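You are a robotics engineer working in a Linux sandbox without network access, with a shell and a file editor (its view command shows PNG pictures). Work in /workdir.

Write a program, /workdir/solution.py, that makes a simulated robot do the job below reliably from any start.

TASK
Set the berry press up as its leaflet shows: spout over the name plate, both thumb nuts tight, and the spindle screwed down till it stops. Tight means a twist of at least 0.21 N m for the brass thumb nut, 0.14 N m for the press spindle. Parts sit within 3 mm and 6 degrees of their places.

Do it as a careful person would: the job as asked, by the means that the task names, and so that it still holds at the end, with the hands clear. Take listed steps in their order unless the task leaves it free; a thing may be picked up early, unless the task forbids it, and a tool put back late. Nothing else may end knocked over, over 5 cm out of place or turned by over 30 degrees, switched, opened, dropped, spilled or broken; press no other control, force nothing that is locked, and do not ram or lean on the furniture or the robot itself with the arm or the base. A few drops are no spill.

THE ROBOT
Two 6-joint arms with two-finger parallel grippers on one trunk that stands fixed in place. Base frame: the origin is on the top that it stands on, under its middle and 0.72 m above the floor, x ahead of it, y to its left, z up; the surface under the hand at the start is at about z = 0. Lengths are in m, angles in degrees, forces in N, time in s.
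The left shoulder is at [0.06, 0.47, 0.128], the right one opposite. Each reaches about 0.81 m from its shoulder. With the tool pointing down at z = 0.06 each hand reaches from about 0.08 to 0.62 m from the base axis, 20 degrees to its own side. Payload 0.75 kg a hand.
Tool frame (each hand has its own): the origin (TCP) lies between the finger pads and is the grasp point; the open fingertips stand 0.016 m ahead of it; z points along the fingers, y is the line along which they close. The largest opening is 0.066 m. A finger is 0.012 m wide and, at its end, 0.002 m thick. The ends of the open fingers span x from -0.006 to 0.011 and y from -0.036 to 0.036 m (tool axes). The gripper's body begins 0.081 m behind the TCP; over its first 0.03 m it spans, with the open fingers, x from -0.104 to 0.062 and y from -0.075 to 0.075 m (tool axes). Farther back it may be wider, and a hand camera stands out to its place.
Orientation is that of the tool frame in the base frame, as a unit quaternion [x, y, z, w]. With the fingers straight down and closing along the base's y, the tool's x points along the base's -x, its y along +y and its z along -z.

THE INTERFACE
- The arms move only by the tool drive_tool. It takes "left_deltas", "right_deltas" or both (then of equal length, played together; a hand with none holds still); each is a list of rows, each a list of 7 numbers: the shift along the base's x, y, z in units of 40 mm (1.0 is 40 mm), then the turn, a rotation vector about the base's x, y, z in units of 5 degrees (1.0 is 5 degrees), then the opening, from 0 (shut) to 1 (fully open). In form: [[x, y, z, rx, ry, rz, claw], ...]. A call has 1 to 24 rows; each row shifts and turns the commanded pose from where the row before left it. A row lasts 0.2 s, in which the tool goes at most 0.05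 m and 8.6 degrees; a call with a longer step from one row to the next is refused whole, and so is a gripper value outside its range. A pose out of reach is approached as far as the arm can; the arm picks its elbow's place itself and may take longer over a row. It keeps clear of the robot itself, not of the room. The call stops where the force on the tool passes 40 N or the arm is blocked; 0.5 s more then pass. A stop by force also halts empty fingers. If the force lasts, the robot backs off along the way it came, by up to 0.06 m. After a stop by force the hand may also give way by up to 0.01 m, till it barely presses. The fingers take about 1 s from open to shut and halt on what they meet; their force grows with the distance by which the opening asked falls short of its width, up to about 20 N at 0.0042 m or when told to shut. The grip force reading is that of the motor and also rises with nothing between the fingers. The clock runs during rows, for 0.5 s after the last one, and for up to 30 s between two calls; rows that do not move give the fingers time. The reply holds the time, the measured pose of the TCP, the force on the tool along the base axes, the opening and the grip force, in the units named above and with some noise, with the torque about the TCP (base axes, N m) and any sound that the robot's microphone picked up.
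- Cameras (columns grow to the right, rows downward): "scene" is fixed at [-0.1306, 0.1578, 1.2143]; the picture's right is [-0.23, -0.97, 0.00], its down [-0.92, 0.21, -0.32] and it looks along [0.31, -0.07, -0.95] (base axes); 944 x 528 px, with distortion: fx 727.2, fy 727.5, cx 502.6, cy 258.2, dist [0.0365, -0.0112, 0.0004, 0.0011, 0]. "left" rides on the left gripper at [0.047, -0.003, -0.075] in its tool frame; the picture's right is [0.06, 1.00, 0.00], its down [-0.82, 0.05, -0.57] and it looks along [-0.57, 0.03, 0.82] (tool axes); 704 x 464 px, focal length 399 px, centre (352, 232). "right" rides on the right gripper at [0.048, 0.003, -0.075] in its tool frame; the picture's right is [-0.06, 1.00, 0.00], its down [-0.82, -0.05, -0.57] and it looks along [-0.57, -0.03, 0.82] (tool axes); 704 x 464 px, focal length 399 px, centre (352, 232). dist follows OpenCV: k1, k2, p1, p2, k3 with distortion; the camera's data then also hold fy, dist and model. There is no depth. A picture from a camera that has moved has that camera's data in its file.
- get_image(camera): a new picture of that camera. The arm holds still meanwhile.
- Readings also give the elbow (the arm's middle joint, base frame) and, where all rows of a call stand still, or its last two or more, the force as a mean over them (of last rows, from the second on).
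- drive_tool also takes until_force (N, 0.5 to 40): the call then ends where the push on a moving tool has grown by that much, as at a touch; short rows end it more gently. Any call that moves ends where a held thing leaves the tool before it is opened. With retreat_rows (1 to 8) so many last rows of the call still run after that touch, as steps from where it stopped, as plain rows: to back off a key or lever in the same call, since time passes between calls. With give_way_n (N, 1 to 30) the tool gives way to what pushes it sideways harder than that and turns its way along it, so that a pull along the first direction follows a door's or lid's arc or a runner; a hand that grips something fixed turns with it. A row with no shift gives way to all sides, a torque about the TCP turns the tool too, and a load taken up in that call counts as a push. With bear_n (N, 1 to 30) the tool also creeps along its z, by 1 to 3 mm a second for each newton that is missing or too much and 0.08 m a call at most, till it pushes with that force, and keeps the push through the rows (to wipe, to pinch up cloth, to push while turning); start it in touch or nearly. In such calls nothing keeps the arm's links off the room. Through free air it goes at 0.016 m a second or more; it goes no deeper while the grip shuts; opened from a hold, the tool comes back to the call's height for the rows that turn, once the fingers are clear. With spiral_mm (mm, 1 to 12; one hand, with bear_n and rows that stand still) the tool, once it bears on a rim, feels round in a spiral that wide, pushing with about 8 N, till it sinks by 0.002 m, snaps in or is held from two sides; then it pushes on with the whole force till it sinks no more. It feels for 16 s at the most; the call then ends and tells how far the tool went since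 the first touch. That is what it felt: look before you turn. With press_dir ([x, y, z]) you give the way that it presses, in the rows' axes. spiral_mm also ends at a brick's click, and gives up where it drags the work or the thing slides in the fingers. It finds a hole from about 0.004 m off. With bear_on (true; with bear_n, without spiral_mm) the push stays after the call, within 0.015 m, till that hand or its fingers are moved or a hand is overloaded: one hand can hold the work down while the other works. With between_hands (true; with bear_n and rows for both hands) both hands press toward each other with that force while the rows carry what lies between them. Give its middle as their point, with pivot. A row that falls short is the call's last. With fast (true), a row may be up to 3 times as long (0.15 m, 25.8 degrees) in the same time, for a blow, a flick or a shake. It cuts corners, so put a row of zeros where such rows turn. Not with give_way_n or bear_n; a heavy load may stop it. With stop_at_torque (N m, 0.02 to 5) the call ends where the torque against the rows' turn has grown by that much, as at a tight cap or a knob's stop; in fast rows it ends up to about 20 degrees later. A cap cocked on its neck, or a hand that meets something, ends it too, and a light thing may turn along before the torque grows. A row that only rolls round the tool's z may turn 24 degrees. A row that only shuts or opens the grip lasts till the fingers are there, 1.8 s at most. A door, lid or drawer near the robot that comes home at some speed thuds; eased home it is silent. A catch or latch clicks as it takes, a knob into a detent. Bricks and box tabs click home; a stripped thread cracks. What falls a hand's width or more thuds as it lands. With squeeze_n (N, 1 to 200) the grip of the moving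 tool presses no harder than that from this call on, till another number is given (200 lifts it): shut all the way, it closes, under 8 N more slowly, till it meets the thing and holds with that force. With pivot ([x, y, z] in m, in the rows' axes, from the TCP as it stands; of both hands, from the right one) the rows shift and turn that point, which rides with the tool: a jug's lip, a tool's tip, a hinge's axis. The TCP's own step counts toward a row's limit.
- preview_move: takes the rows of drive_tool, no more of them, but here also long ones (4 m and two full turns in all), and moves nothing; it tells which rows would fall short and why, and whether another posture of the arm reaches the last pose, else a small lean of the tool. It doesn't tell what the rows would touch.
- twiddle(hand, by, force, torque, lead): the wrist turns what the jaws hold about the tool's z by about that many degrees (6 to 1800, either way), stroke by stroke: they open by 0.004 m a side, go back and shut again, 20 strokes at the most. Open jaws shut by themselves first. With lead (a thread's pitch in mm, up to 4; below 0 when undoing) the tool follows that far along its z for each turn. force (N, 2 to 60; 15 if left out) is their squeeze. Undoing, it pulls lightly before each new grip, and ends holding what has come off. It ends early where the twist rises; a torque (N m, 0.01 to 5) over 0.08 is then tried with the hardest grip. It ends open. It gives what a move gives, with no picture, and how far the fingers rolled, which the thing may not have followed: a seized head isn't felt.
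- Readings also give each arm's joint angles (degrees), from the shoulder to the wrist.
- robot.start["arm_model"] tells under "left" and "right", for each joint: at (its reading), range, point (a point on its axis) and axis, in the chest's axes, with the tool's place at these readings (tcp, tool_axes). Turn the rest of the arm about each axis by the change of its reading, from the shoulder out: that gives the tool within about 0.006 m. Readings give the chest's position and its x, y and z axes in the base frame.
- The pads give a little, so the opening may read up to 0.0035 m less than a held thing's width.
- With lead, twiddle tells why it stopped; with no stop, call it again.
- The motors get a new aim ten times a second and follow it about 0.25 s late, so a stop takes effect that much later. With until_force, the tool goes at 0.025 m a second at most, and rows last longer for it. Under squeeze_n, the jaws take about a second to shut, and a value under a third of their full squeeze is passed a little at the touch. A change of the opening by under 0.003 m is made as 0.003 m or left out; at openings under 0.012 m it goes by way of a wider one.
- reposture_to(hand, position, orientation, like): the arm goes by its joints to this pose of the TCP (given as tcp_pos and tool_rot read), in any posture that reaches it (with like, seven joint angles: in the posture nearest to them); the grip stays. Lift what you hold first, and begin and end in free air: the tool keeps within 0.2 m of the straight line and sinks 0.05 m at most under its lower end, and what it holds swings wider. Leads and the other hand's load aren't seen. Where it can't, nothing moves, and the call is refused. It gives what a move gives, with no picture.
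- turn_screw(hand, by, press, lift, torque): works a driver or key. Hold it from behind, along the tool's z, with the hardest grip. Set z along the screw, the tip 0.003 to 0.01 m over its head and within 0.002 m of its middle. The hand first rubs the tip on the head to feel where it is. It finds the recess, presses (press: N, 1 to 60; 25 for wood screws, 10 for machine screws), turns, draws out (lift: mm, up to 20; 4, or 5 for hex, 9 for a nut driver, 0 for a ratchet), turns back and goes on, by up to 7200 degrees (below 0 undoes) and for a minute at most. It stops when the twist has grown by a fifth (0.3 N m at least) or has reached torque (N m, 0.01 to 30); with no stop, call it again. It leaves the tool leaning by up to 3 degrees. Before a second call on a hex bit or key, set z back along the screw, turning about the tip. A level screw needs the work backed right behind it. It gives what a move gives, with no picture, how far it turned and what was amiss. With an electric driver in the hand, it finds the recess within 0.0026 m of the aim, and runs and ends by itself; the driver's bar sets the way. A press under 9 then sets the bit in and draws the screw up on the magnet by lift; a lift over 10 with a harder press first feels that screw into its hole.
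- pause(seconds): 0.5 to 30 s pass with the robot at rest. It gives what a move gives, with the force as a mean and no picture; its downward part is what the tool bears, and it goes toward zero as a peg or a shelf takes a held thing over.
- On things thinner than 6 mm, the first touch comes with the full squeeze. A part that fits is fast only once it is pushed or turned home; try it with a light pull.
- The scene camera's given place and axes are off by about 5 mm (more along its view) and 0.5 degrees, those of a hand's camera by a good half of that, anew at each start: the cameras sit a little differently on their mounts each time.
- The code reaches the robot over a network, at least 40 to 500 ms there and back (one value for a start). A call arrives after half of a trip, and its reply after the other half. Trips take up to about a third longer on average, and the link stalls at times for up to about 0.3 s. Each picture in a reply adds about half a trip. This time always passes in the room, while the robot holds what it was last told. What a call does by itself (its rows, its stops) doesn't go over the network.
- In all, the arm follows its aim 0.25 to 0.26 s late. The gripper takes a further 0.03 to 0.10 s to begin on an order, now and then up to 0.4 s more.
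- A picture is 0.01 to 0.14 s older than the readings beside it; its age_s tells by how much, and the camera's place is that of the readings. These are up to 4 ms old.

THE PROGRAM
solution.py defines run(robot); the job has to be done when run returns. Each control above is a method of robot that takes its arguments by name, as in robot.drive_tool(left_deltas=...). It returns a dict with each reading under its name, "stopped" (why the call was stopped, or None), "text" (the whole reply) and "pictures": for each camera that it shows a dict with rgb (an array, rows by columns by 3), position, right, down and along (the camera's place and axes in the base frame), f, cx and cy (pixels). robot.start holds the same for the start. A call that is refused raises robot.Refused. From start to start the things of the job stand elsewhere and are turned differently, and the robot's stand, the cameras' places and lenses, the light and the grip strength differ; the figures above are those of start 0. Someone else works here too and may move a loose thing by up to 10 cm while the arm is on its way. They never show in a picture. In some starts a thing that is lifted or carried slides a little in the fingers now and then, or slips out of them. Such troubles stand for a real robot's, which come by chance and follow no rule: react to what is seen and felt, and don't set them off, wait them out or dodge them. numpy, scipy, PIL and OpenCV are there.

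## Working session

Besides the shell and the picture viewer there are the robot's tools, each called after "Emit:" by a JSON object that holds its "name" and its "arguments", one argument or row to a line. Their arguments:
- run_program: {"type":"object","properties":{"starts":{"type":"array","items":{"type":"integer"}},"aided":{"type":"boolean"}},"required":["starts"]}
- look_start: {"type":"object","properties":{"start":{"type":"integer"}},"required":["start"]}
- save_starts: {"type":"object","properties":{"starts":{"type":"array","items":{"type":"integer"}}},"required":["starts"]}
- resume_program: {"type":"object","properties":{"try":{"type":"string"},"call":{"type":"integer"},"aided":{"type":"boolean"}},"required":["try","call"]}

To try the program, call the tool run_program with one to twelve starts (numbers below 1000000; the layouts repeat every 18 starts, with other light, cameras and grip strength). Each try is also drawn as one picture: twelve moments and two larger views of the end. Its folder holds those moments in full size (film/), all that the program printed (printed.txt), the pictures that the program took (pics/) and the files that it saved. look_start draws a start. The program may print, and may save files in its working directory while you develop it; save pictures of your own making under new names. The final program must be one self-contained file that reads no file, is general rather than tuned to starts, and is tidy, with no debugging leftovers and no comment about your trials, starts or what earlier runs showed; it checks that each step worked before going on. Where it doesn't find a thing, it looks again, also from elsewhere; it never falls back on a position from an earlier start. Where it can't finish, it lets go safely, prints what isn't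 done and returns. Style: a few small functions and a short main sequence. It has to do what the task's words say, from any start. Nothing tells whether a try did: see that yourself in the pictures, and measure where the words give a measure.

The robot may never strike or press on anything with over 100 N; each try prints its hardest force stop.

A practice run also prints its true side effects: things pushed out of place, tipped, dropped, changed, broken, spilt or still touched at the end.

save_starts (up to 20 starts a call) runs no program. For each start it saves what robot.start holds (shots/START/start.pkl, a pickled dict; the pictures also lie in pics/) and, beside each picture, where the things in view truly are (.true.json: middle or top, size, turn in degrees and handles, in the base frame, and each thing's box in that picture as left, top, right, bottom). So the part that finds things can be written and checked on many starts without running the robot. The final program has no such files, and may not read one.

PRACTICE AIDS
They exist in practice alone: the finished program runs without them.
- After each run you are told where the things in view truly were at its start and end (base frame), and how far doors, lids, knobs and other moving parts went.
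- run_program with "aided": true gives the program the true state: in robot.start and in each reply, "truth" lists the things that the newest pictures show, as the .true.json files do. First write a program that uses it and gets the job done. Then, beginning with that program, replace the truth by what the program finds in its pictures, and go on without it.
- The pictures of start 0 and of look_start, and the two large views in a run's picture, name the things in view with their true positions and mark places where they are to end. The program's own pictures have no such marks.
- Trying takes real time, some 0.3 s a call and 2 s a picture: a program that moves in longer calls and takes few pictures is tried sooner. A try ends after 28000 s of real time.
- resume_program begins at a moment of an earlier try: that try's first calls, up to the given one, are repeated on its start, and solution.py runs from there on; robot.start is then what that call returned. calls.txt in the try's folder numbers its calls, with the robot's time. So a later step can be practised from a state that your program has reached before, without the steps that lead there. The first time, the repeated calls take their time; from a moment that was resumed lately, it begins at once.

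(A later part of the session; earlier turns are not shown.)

```bash
cd /workdir; for s in 12 1; do echo == $s; cat runs/031_start$s/dev.txt | sed 's/  */ /g' | cut -c1-210; done
```

```text
== 12
[39 63s] calib [254.2 9.6 0. 0. 0. 1.4] [array([ 0.2, 0. , -0.3, -0.9, -0.3, 0.9]), array([-0.6, 0.7, 0.4, 1.4, -0.6, 4.3])]
[48 79s] survey pan:(124 223 0.70 0.97),(478 607 0.29 0.52),(466 532 0.31 0.47) drum:(237 433 0.95 0.77) plate:(374 337 0.69 0.77) block:(372 218 0.58 0.89),(-100 -123 0.53 0.58),(-6 -20 0.55 0.53)
[51 89s] close [ 0.2 -0.3 -1.8 -0. -0. -0.8] 0.88
[51 89s] plan pan 1.38 tilt 19 yaws -105 -89
[54 93s] pre-grasp [ 0.7 -0.1 -0.9 -0.2 -0.1 -0. ] 0.77
[58 99s] gripped 0.0037
[68 114s] gauge pan moved [ 3. -2.1 -1.4 0.6 -3.6 3.2] at [ 2.2 -4.2 186.6 1.1 -3.4 3.3] 0.89
[75 123s] gauge pan moved [-0.5 0.3 0.6 -0.4 -0.2 -0.2] at [-0.4 -0. 51.9 -0.5 -0.1 -0.2] 0.94
[81 129s] lower (0.2 -0.1 18.3) (0.9 -0.7 13.5) (0.1 -0.0 8.8) (1.0 0.2 3.7) (-0.6 0.1 0.8)
[92 141s] gauge pan moved [-0.3 0.1 0.2 0.1 -0.7 -0.8] at [-0.3 0.1 22.2 0.1 -0.7 -0.8] 0.95
[95 151s] PLACED pan [-0.3 0.1 22.2 0.1 -0.7 -0.8] [([0.236, 0.01, 0.037], -90.0, 0)]
[104 162s] survey drum:(237 433 0.95 0.78) plate:(375 337 0.66 0.71),(340 228 0.26 0.23) block:(371 218 0.61 0.90),(-10 -27 0.59 0.56),(-101 -125 0.53 0.55)
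[107 168s] close [-2.5 -3.3 -1.9 0. 0. -0.4] 0.3
[107 168s] PRINT Trying again: the drum is no longer where it was seen.
[124 186s] survey drum:(259 367 0.65 0.72) plate:(375 337 0.65 0.66) block:(371 218 0.75 0.90),(45 -10 0.44 0.56),(438 315 0.47 0.52)
[127 193s] close [ 0.4 -0.5 -0.2 -0.1 -0.1 0.3] 0.79
[127 193s] plan drum 0.08 tilt 15 yaws -27 -89
[130 196s] pre-grasp [ 0. 0.1 -0.4 -0.2 0.2 -0.2] 0.81
[134 202s] gripped 0.0051
[144 218s] gauge drum moved [ 1.1 0.3 1.7 0.5 -0.6 0. ] at [ 3.5 0.2 191.8 0.4 -0.5 0.1] 0.8
[152 228s] gauge drum moved [-0.3 0.3 0. 0. 0.1 0.1] at [-0.5 0.1 73.2 -0.2 0.1 -0. ] 0.79
[162 239s] lower (0.3 0.3 39.5) (-1.3 -0.8 32.9) (0.2 2.3 27.0) (0.6 -0.3 24.6) (0.4 -1.3 21.2) (-0.5 -0.5 17.9) (0.3 1.0 12.4) (-0.5 -0.8 6.6) (-0.6 0.4 1.0)
[173 251s] gauge drum moved [-0. 1.7 -1.1 -0. 0.1 -0.1] at [-0. 1.7 25.9 -0. 0.1 -0.4] 0.82
[176 260s] PLACED drum [-0. 1.7 25.9 -0. 0.1 -0.4] [([0.252, 0.012, 0.066], -134.0, 0)]
[185 271s] survey plate:(374 337 0.67 0.75),(340 233 0.25 0.25) block:(371 218 0.63 0.88),(-102 -136 0.53 0.57),(-7 -19 0.60 0.53)
[188 278s] close [-0.2 0.9 0.7 0. -0.1 0.1] 0.62
[188 278s] plan plate 0.48 tilt 15 yaws -45 -44
[191 281s] pre-grasp [ 1. 0.3 -1. 0.4 0.1 0. ] 0.47
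[191 281s] PRINT Trying again: the plate is not under the hand.
[208 302s] survey plate:(375 337 0.68 0.66),(299 -87 0.28 0.73) block:(371 218 0.75 0.90),(45 -3 0.52 0.57),(437 312 0.47 0.53)
[211 309s] close [-1. 0.7 2. 0. -0.1 0.2] 0.63
[211 309s] plan plate 0.48 tilt 15 yaws -45 -44
[214 313s] pre-grasp [-0.1 0.3 -0.9 -0.1 -0.3 -0. ] 0.49
[214 313s] PRINT Trying again: the plate is not under the hand.
[231 334s] survey plate:(374 337 0.68 0.76) block:(372 218 0.62 0.88),(-101 -125 0.52 0.59),(-0 -20 0.59 0.51)
[234 342s] close [ 0.6 1.2 0.8 0. -0.1 0.2] 0.61
[234 342s] plan plate 0.48 tilt 15 yaws -45 -44
[237 345s] pre-grasp [ 0.9 -0.2 -1.6 0.2 0.1 0. ] 0.5
[237 345s] PRINT Trying again: the plate is not under the hand.
[254 366s] survey plate:(375 337 0.67 0.63),(293 -91 0.28 0.55) block:(372 218 0.74 0.90),(45 -4 0.49 0.56),(438 313 0.49 0.53)
[257 373s] close [-0.5 0.3 0.1 0. -0. 0. ] 0.62
[257 373s] plan plate 0.49 tilt 15 yaws -48 -44
[260 377s] pre-grasp [ 0.6 0.1 -1.1 0.3 0.1 0. ] 0.47
[260 377s] PRINT Trying again: the plate is not under the hand.
[277 398s] survey plate:(374 337 0.68 0.76) block:(372 218 0.64 0.88),(-101 -125 0.52 0.58),(-113 38 0.50 0.58)
[280 406s] close [ 0.3 0.9 1. 0. -0.1 -0. ] 0.6
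[280 406s] plan plate 0.48 tilt 15 yaws -45 -44
[283 410s] pre-grasp [ 1.1 -0.1 -1.5 0.3 0.1 -0. ] 0.48
[283 410s] PRINT Trying again: the plate is not under the hand.
[300 431s] survey plate:(375 337 0.67 0.66),(297 -83 0.28 0.81) block:(369 218 0.74 0.80),(45 -1 0.46 0.57),(439 317 0.48 0.47)
[303 438s] close [-0.7 0.8 1. -0. -0.1 0.1] 0.62
[303 438s] plan plate 0.48 tilt 15 yaws -45 -44
[306 441s] pre-grasp [ 0.5 0.1 -1.1 0. 0.1 -0. ] 0.45
[306 441s] PRINT Trying again: the plate is not under the hand.
[313 449s] PRINT Stopped: the plate could not be set.
[313 449s] PRINT Not set: plate, block, column, column, yoke, nut, nut, spindle
[313 449s] PRINT Not tight: nut, nut, spindle
[316 454s] END
== 1
[39 78s] calib [263.4 17. 0. 0. 0. 7.5] [array([ 0.2, -0. , 0.3, 1.3, 1.8, -1.8]), array([ 0. , -0.2, -0.1, 1.5, -0.2, -0.8])]
[48 97s] survey pan:(154 213 0.74 0.97),(450 423 0.38 0.55),(582 201 0.35 0.54) drum:(245 373 0.91 0.81) plate:(350 350 0.72 0.73),(378 261 0.27 0.43) block:(378 249 0.68 0.91),(-122 15 0.55 0.68),(406 335 0.48
[51 108s] close [ 0.4 -0.1 -2.2 -0. 0. -0.1] 0.89
[51 108s] plan pan 1.44 tilt 28 yaws -53 -38
[54 113s] pre-grasp [ 0.2 -0. -0.5 -0.2 0. 0. ] 0.75
[58 120s] gripped 0.0039
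[61 125s] STOP drive_tool stopped in row 2 (left hand): the held thing left the tool; the commanded pose is now the measured one
[61 125s] PRINT Trying again: the pan slipped out of the fingers.
[78 151s] survey pan:(155 215 0.79 0.81),(438 581 0.34 0.60),(445 428 0.33 0.59) drum:(245 374 0.51 0.77) plate:(350 350 0.77 0.80) block:(378 249 0.80 0.95),(417 339 0.40 0.59),(565 287 0.42 0.56)
[81 161s] close [ 0.1 0.4 -1.4 -0. -0. -0.6] 0.88
[81 161s] plan pan 1.43 tilt 19 yaws -95 -83
[84 166s] pre-grasp [ 0.5 0.1 0.3 -0. -0. -0. ] 0.77
[91 178s] gripped 0.0037
[101 195s] gauge pan moved [ 1.8 -2.2 -4.8 0.5 -3.3 3.8] at [ 0.6 -2.2 188.1 0.3 -3.2 3.1] 0.89
[108 207s] gauge pan moved [-0.2 -0.3 -0.1 -0.5 -0.2 -0.4] at [ 0.1 -1.1 49.4 -0.7 -0.4 -0.4] 0.93
[114 216s] lower (-0.9 -0.3 18.5) (0.3 -0.3 13.7) (0.2 0.6 9.0) (-0.1 0.1 5.1) (-0.7 0.8 0.1)
[125 231s] gauge pan moved [-0.2 1.1 0.3 0.2 -0.7 -0.5] at [-0.2 1.1 22.3 0.2 -0.7 -0.4] 0.95
[128 242s] PLACED pan [-0.2 1.1 22.3 0.2 -0.7 -0.4] [([0.25, 0.013, 0.037], -84.0, 0)]
[137 256s] survey drum:(245 373 0.91 0.81) plate:(349 350 0.68 0.74),(376 264 0.31 0.47) block:(378 249 0.72 0.92),(-121 14 0.51 0.68),(406 338 0.50 0.57)
[140 264s] close [ 1.1 -0.3 -3.3 -0.1 -0.1 22.6] 0.8
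[140 264s] plan drum 0.08 tilt 15 yaws -37 -83
[143 268s] pre-grasp [-1. 0.3 0.2 -0.2 0.5 -0.2] 0.83
[148 276s] gripped 0.0053
[158 295s] gauge drum moved [ 0.9 0.7 0.3 0.5 -1.3 0.1] at [ -0.3 0.6 192.6 0.8 -1. 0.4] 0.82
[165 307s] gauge drum moved [ 0.3 0.1 -1. 0.1 -0.1 0.2] at [-0.4 -0.7 74. -0.1 -0. 0.5] 0.78
[175 321s] lower (0.8 0.5 36.5) (-0.2 -0.2 31.6) (0.4 0.5 27.9) (0.5 0.3 24.5) (-1.3 -0.7 20.1) (-0.1 0.5 15.9) (0.1 -0.0 10.9) (-1.3 -1.1 3.6) (0.0 0.2 -1.1)
[186 336s] gauge drum moved [ 0.2 0. -1.1 -0.1 0.1 -0. ] at [ 0.2 0. 25.9 -0.1 0.1 0.1] 0.8
[189 348s] PLACED drum [ 0.2 0. 25.9 -0.1 0.1 0.1] [([0.266, 0.014, 0.066], -128.0, 0)]
[198 362s] survey plate:(349 350 0.78 0.83),(377 263 0.30 0.46) block:(378 249 0.72 0.92),(-121 14 0.51 0.68),(407 334 0.49 0.57)
[201 369s] close [ 1. 0.2 -3. -0. 0. 1.4] 0.81
[201 369s] plan plate 0.47 tilt 15 yaws -29 -38
[204 373s] pre-grasp [-0.2 0.2 0.2 -0.1 -0.2 0. ] 0.73
[208 380s] gripped 0.0207
[218 398s] gauge plate moved [ 2.1 -0.3 0.7 0.2 0. 0. ] at [ 1.3 -1.7 193.9 -0. -0. -45.1] 0.71
[226 410s] gauge plate moved [-1.2 -0.2 -0.8 0.2 0.2 0. ] at [ -0. 0.2 125.8 0.4 -0.1 -45. ] 0.78
[236 424s] lower (-1.6 -0.6 38.8) (0.6 -0.3 34.9) (-0.3 0.1 29.4) (-0.2 0.1 25.9) (-0.0 -0.3 19.0) (0.3 1.2 16.9) (0.2 0.2 11.8) (0.0 0.2 4.5) (0.8 -0.6 -0.2)
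[247 439s] gauge plate moved [ 0.5 -0.1 5.2 -1. 0.7 -0.1] at [ 0.4 -0.4 82.9 -0.6 1.1 -45.1] 0.61
[249 445s] plan plate 0.78 tilt 15 yaws -38 -38
[252 448s] pre-grasp [ 7.7 -1. 1.4 0.1 0.1 -0. ] 0.57
[260 460s] gripped 0.0199
[270 475s] gauge plate moved [-6.7 0.7 -5.8 0.6 -1.1 -0.1] at [ -3.3 4.8 189.6 0.1 -1.3 -44.8] 0.72
[277 485s] gauge plate moved [ 0. -0.6 0. 0.2 0.1 0.3] at [ -1.4 -0.3 124. -0.1 -0.1 -44.6] 0.8
[287 499s] lower (-0.3 0.2 39.2) (0.0 -0.4 30.2) (-0.0 0.3 26.6) (-0.0 0.2 23.9) (0.2 0.0 19.5) (0.4 -0.3 15.8) (-1.1 0.3 8.4) (0.7 -0.2 3.2) (0.7 -0.8 0.4)
[298 514s] gauge plate moved [ 1.1 0.3 3.4 -2.3 -1.6 0. ] at [ 1.1 -0.5 81.1 -2.8 -0.6 -45. ] 0.62
[300 520s] plan plate 0.87 tilt 15 yaws -38 -38
[303 523s] pre-grasp [ 8.6 -1.3 0.9 0.3 -0.1 0. ] 0.53
[309 532s] gripped 0.0194
[319 547s] gauge plate moved [-9.2 1.1 -3.5 1.7 1.2 -0. ] at [ -3.8 7.7 190.3 2. 0.3 -44.8] 0.71
[326 558s] gauge plate moved [-0.2 -0.4 -0.7 0.2 0.5 0.2] at [ -0.1 0.2 124.5 0.4 0.2 -44.6] 0.8
[335 571s] lower (-0.1 -0.8 36.7) (-0.3 0.4 30.9) (0.6 1.1 27.1) (0.3 1.3 23.0) (0.1 -0.5 16.7) (-0.2 -0.0 13.9) (-0.1 -0.1 6.7) (0.7 -0.7 1.5)
[346 586s] gauge plate moved [-1. 0.3 5.1 0.4 1.5 -0. ] at [ -0.3 0.9 82.8 0.9 1.2 -44.9] 0.59
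[348 592s] plan plate 0.78 tilt 15 yaws -37 -38
[351 595s] pre-grasp [ 0.4 -0.8 1. -0.2 -0.1 -0. ] 0.49
[351 595s] PRINT Trying again: the plate is not under the hand.
[367 620s] survey plate:(302 -90 0.36 0.53),(377 268 0.34 0.45) block:(378 249 0.72 0.91),(-122 14 0.53 0.69),(408 332 0.49 0.59)
[373 635s] close [-6.4 1.7 0.8 -0. -0. -0. ] 0.37
[373 635s] PRINT Trying again: the plate is no longer where it was seen.
[396 676s] survey plate:(298 -85 0.29 0.53),(379 262 0.25 0.45) block:(378 249 0.76 0.94),(50 24 0.55 0.50),(566 287 0.42 0.56)
[402 691s] close [ 0.1 -6.9 -0.2 0. -0. -0. ] 0.36
[402 691s] PRINT Trying again: the plate is no longer where it was seen.
[412 708s] PRINT Stopped: the plate could not be set.
[412 708s] PRINT Not set: plate, block, column, column, yoke, nut, nut, spindle
[412 708s] PRINT Not tight: nut, nut, spindle
[417 718s] STOP drive_tool stopped in row 7 (left hand): the force on the tool passed its limit at 57 N (the readings are from after the 
[418 719s] END
```

```bash
cd /workdir && wc -l src/*.py dev/*.py && cat build.sh && cat src/a_geom.py src/b_arm.py
```

```text
   92 src/a_geom.py
  187 src/b_arm.py
  135 src/c_vision.py
  149 src/d_parts.py
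  168 src/e_find.py
   84 src/f_plan.py
  369 src/g_task.py
   54 dev/collect.py
   90 dev/dev.py
   46 dev/e1.py
   29 dev/e2.py
    9 dev/full.py
 1412 total
#!/bin/bash
cd /workdir; cat src/*.py "$@" > solution.py; python3 -m py_compile solution.py && echo built $(wc -l < solution.py)
"""Sets up the berry press: pan, drum, plate, block, columns, yoke, thumb nuts, spindle.

The arms' readings are off by degrees, so both arms are first calibrated on pictures of the press
base. Each part is then found, picked, measured in the hand by both hand cameras, and lowered home.
Poses are 4 x 4 matrices; lengths are in m and angles in rad unless a name says otherwise.
"""
import contextlib
import copy
import itertools
from dataclasses import dataclass
from typing import Callable

import cv2
import numpy as np
from numpy.linalg import inv, norm
from scipy.ndimage import gaussian_filter1d
from scipy.spatial.transform import Rotation

DEG = np.pi / 180


class Trouble(Exception):
    """A step that did not work."""


# ---------------------------------------------------------------- geometry

def frame(shift=(0, 0, 0), turn=(0, 0, 0)):
    pose = np.eye(4)
    pose[:3, :3] = cv2.Rodrigues(np.array(turn, float))[0]
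    pose[:3, 3] = shift
    return pose


def spin(yaw):
    return frame(turn=(0, 0, yaw))


def twist(pose):
    return np.r_[pose[:3, 3], Rotation.from_matrix(pose[:3, :3]).as_rotvec()]


def carry(pose, points):
    return np.asarray(points) @ pose[:3, :3].T + pose[:3, 3]


def raised(pose, height):
    return frame((0, 0, height)) @ pose


def heading(pose):
    """Turn about the vertical, read off the y axis, which a leaning tool keeps level."""
    return np.arctan2(-pose[0, 1], pose[1, 1])


def tilt(pose):
    return np.arccos(np.clip(pose[2, 2], -1, 1))


def wrap(angle, period=2 * np.pi):
    return (angle + period / 2) % period - period / 2


def tool(position, yaw, lean=0.0):
    """A tool pose with the fingers down, their tips swung ahead by lean."""
    return frame(position, (0, 0, yaw)) @ frame(turn=(0, np.pi - lean, 0))


def corners(*spans):
    return np.array(list(itertools.product(*spans)), float)


def circle(radius, count=24, first=0.0):
    angles = first + np.linspace(0, 2 * np.pi, count, endpoint=False)
    return np.c_[radius * np.cos(angles), radius * np.sin(angles)]


def oblong(half_x, half_y):
    return np.array([(1, -1), (1, 1), (-1, 1), (-1, -1)]) * (half_x, half_y)


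def solve(residuals, start, spread, noise, rounds=4):
    """Robust least squares; spread is how far each unknown is expected to lie from zero."""
    x = np.array(start, float)
    for _ in range(rounds):
        r = residuals(x) / noise
        slope = np.array([(residuals(x + step) / noise - r) / 1e-3 for step in np.diag(spread) * 1e-3])
        weighted = slope / (1 + r ** 2)
        x -= spread * np.linalg.solve(weighted @ slope.T + np.eye(len(x)), weighted @ r + x / spread)
    return x


# ---------------------------------------------------------------- arms

OPENING = 0.066
TIP = 0.016
JOINT_LOW = np.array([-170, -88, 12, -170, 10, -168]) * DEG
JOINT_HIGH = np.array([170, 78, 160, 170, 123, 168]) * DEG


def finger_hulls(width):
    """Convex pieces of both fingers at this opening, in the tool frame."""
    hulls = []
    for side in (-1, 1):
        y = side * (width / 2 + np.array([0, 0.003, 0.02, 0.045]))
        hulls.append(np.r_[corners((-0.007, 0.008), y[:2], [TIP + 0.001]), corners((-0.025, 0.025), y[[0, 2]], [-0.048])])
        hulls.append(corners((-0.028, 0.028), y[[0, 3]], (-0.045, -0.075)))
    return hulls


class Arm:
    """One arm, driven in true coordinates: its readings corrected for its stand and its joint offsets."""

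    def __init__(self, robot, side):
        self.robot, self.side = robot, side
        self.inward = -1 if side == "left" else 1  # the way it turns toward the middle
        model = robot.start["arm_model"][side]
        shoulder, elbow, wrist = np.array(model["point"])[[1, 3, 5]]
        self.shoulder = shoulder + robot.start["chest position"]
        self.links = norm([elbow - shoulder, wrist - elbow, model["tcp"] - wrist], axis=1)
        self.stand, self.offsets, self.mount = np.eye(4), np.zeros(6), np.eye(4)
        self.bias = np.zeros(6)  # what the joints were last found to sag beyond the rule
        self.claw, self.other = 1.0, None
        self.held = None  # the pose in the tool frame of the part that was gripped
        self.note(robot.start)
        self.command = self.reading
        self.lens = inv(self.reading) @ camera_pose(robot.start["pictures"][side])

    def forward(self, q):
        upper, fore, hand = self.links
        return (frame(self.shoulder, (0, 0, q[0])) @ frame(turn=(0, q[1], 0)) @ frame((0, 0, upper), (0, q[2], 0))
                @ frame((0, 0, fore), (0, 0, q[3])) @ frame(turn=(0, q[4], 0)) @ frame((0, 0, hand), (0, 0, q[5])))

    def joints(self, pose):
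        upper, fore, hand = self.links
        wrist = pose[:3, 3] - hand * pose[:3, 2] - self.shoulder
        bend = np.arccos(np.clip((wrist @ wrist - upper ** 2 - fore ** 2) / (2 * upper * fore), -1, 1))
        swing = np.arctan2(wrist[1], wrist[0])
        rise = np.arctan2(norm(wrist[:2]), wrist[2]) - np.arctan2(fore * np.sin(bend), upper + fore * np.cos(bend))
        rest = (spin(swing) @ frame(turn=(0, rise + bend, 0)))[:3, :3].T @ pose[:3, :3]
        return np.array([swing, rise, bend, np.arctan2(rest[1, 2], rest[0, 2]),
                         np.arccos(np.clip(rest[2, 2], -1, 1)), np.arctan2(rest[2, 1], -rest[2, 0])])

    def true(self, q):
        """The tool's true pose at these joint readings."""
        return self.stand @ self.forward(q + self.offsets)

    def aim(self, pose):
        """The joint readings at which the tool truly has this pose."""
        return self.joints(inv(self.stand) @ pose) - self.offsets

    def azimuth(self, point):
        return np.arctan2(point[1] - self.shoulder[1], point[0] - self.shoulder[0])

    @property
    def pose(self):
        return self.true(self.q)

    def note(self, reply):
        self.reply = reply
        self.reading = frame(reply[self.side + "_tcp_pos"], Rotation.from_quat(reply[self.side + "_tool_rot"]).as_rotvec())
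        self.q = self.joints(self.reading)
        self.width = reply[self.side + "_width"]

    def path(self, start, goal, shares):
        """Poses on the straight line, turning the way round that the wrist allows."""
        yaws = [self.azimuth(p[:3, 3]) + wrap(heading(p) - self.azimuth(p[:3, 3])) for p in (start, goal)]
        first, last = spin(-yaws[0]) @ start, spin(-yaws[1]) @ goal
        swing = twist(last @ inv(first))[3:]
        poses = [spin(yaws[0] + s * (yaws[1] - yaws[0])) @ frame(turn=s * swing) @ first for s in shares]
        for s, pose in zip(shares, poses):
            pose[:3, 3] = start[:3, 3] + s * (goal[:3, 3] - start[:3, 3])
        return poses

    def row(self, shift=(0, 0, 0), turn=(0, 0, 0)):
        return [float(v) for v in (*np.divide(shift, 0.04), *np.divide(turn, 5 * DEG), self.claw)]

    def drive(self, rows, **options):
        """Plays the rows and keeps track of the commanded pose; tells why it was stopped, if it was."""
        for first in range(0, len(rows), 24):
            self.note(self.robot.drive_tool(**{self.side + "_deltas": rows[first:first + 24]}, **options))
            if self.reply["stopped"]:
                for arm in (self, self.other):  # a stop makes both arms' measured poses the commanded ones
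                    arm.note(self.reply)
                    arm.command = arm.reading
                return self.reply["stopped"]
            for row in np.array(rows[first:first + 24]):
                place = self.command[:3, 3]
                self.command = frame(place + 0.04 * row[:3], 5 * DEG * row[3:6]) @ frame(-place) @ self.command
        return None

    def restate(self):
        """Gives the command anew as a whole pose, so that it is known exactly. For free air only."""
        self.bias = np.zeros(6)
        pose = self.sagless(self.q)
        with contextlib.suppress(self.robot.Refused):
            self.note(self.robot.reposture_to(hand=self.side, position=pose[:3, 3].tolist(), like=self.reply[self.side + "_joint angles"],
                                              orientation=Rotation.from_matrix(pose[:3, :3]).as_quat().tolist()))
            self.command = pose

    def sag(self, q):
        return self.bias + (0, 2.6 * DEG * norm(self.forward(q)[:2, 3] - self.shoulder[:2]), 0, 0, 0, 0)

    def sagless(self, q):
        """The command under which the joints rest at q in the middle of their dead bands."""
        return self.forward(np.clip(q - self.sag(q), JOINT_LOW - 2 * DEG, JOINT_HIGH + 2 * DEG))

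    @property
    def play(self):
        """How far each joint's command lies from the middle of its dead band."""
        return self.joints(self.command) + self.sag(self.q) - self.q

    def follow(self, route):
        """Moves the command through these joint angles."""
        rows = []
        for a, b in itertools.pairwise([self.command, *map(self.sagless, route)]):
            shift, turn = b[:3, 3] - a[:3, 3], twist(b @ inv(a))[3:]
            pieces = int(max(norm(shift) / 0.045, norm(turn) / (8 * DEG))) + 1
            rows += [self.row(shift / pieces, turn / pieces)] * pieces
        return self.drive(rows + [self.row()] * (len(rows) > 3))

    def step(self, goal):
        """One go at a pose; the command leads each moving joint by its dead band."""
        start, q = self.pose, self.q
        turn = sum(norm(twist(b @ inv(a))[3:]) for a, b in itertools.pairwise(self.path(start, goal, (0, 0.5, 1))))
        count = int(max(norm(goal[:3, 3] - start[:3, 3]) / 0.028, turn / (4.5 * DEG))) + 1
        even = np.linspace(0, 1, count + 1)
        route = np.array([self.aim(p) for p in self.path(start, goal, even - 0.04 * np.sin(2 * np.pi * even))])
        band = np.array([0.14, 0.55 + norm(goal[:2, 3] - self.shoulder[:2]), 0.35, 0.15, 0.17, 0.12]) * DEG
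        leads = [self.play]
        for change in np.diff(route, axis=0):
            way = np.sign(change) * (abs(change) * count > 0.05 * DEG)
            leads.append(np.where(way, way * np.clip(way * leads[-1], band, band + 0.6 * DEG), leads[-1]))
        stopped = self.follow([q + 0.2 * leads[0] + 0.8 * leads[1], *(route[1:] + leads[1:])])
        slid = ((self.q - q) * way > np.clip(0.5 * abs(route[-1] - q), 0.12 * DEG, 0.3 * DEG)) | (abs(self.q - q) > 2 * DEG)
        if not stopped:
            self.bias = self.bias + slid * (np.sign(leads[-1]) * band - self.play)
        return stopped

    def roll(self, angle, sink=0.0, pace=23 * DEG, **options):
        """Turns the wrist alone, clockwise as seen from behind, while the command sinks by so much."""
        count = int(abs(angle) / pace) + 1
        return self.drive([self.row((0, 0, -sink / count), self.command[:3, 2] * angle / count)] * count + [self.row()], **options)

    def relax(self):
        self.follow([self.q])

    def miss(self, goal, point=(0, 0, 0)):
        """What a point of the tool frame lacks of its place at the goal."""
        return carry(goal, point) - carry(self.pose, point)

    def move(self, goal, within=0.012, point=(0, 0, 0), tries=4):
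        for _ in range(tries):
            if self.step(goal):
                raise Trouble(f"the {self.side} arm was stopped: {self.reply['stopped']}")
            if norm(self.miss(goal, point) * (1, 1, 0.6)) < within and norm(twist(goal @ inv(self.pose))[3:]) < within * 8:
                return True
        return False

    def grip(self, width, **options):
        self.claw = min(width / OPENING, 1.0)
        self.drive([self.row()] * 3, **options)

    def camera(self, picture):
        """The true pose of the camera that took this picture."""
        return self.true(self.joints(camera_pose(picture) @ inv(self.lens))) @ self.lens @ self.mount

    def look(self):
        picture = self.robot.get_image(camera=self.side)["pictures"][self.side]
        view = View(picture, self.camera(picture))
        view.hide(carry(view.pose @ inv(self.lens @ self.mount), hull) for hull in finger_hulls(self.width))
        return view

    def facing(self, target, yaw, lean, distance):
        """The tool pose that puts the target between the fingers in the picture, so far from the camera."""
        eye = tool((0, 0, 0), yaw, lean) @ self.lens
        return tool(target - eye[:3, 3] - distance * carry(eye, (0, -0.05, 1)) + distance * eye[:3, 3], yaw, lean)
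```

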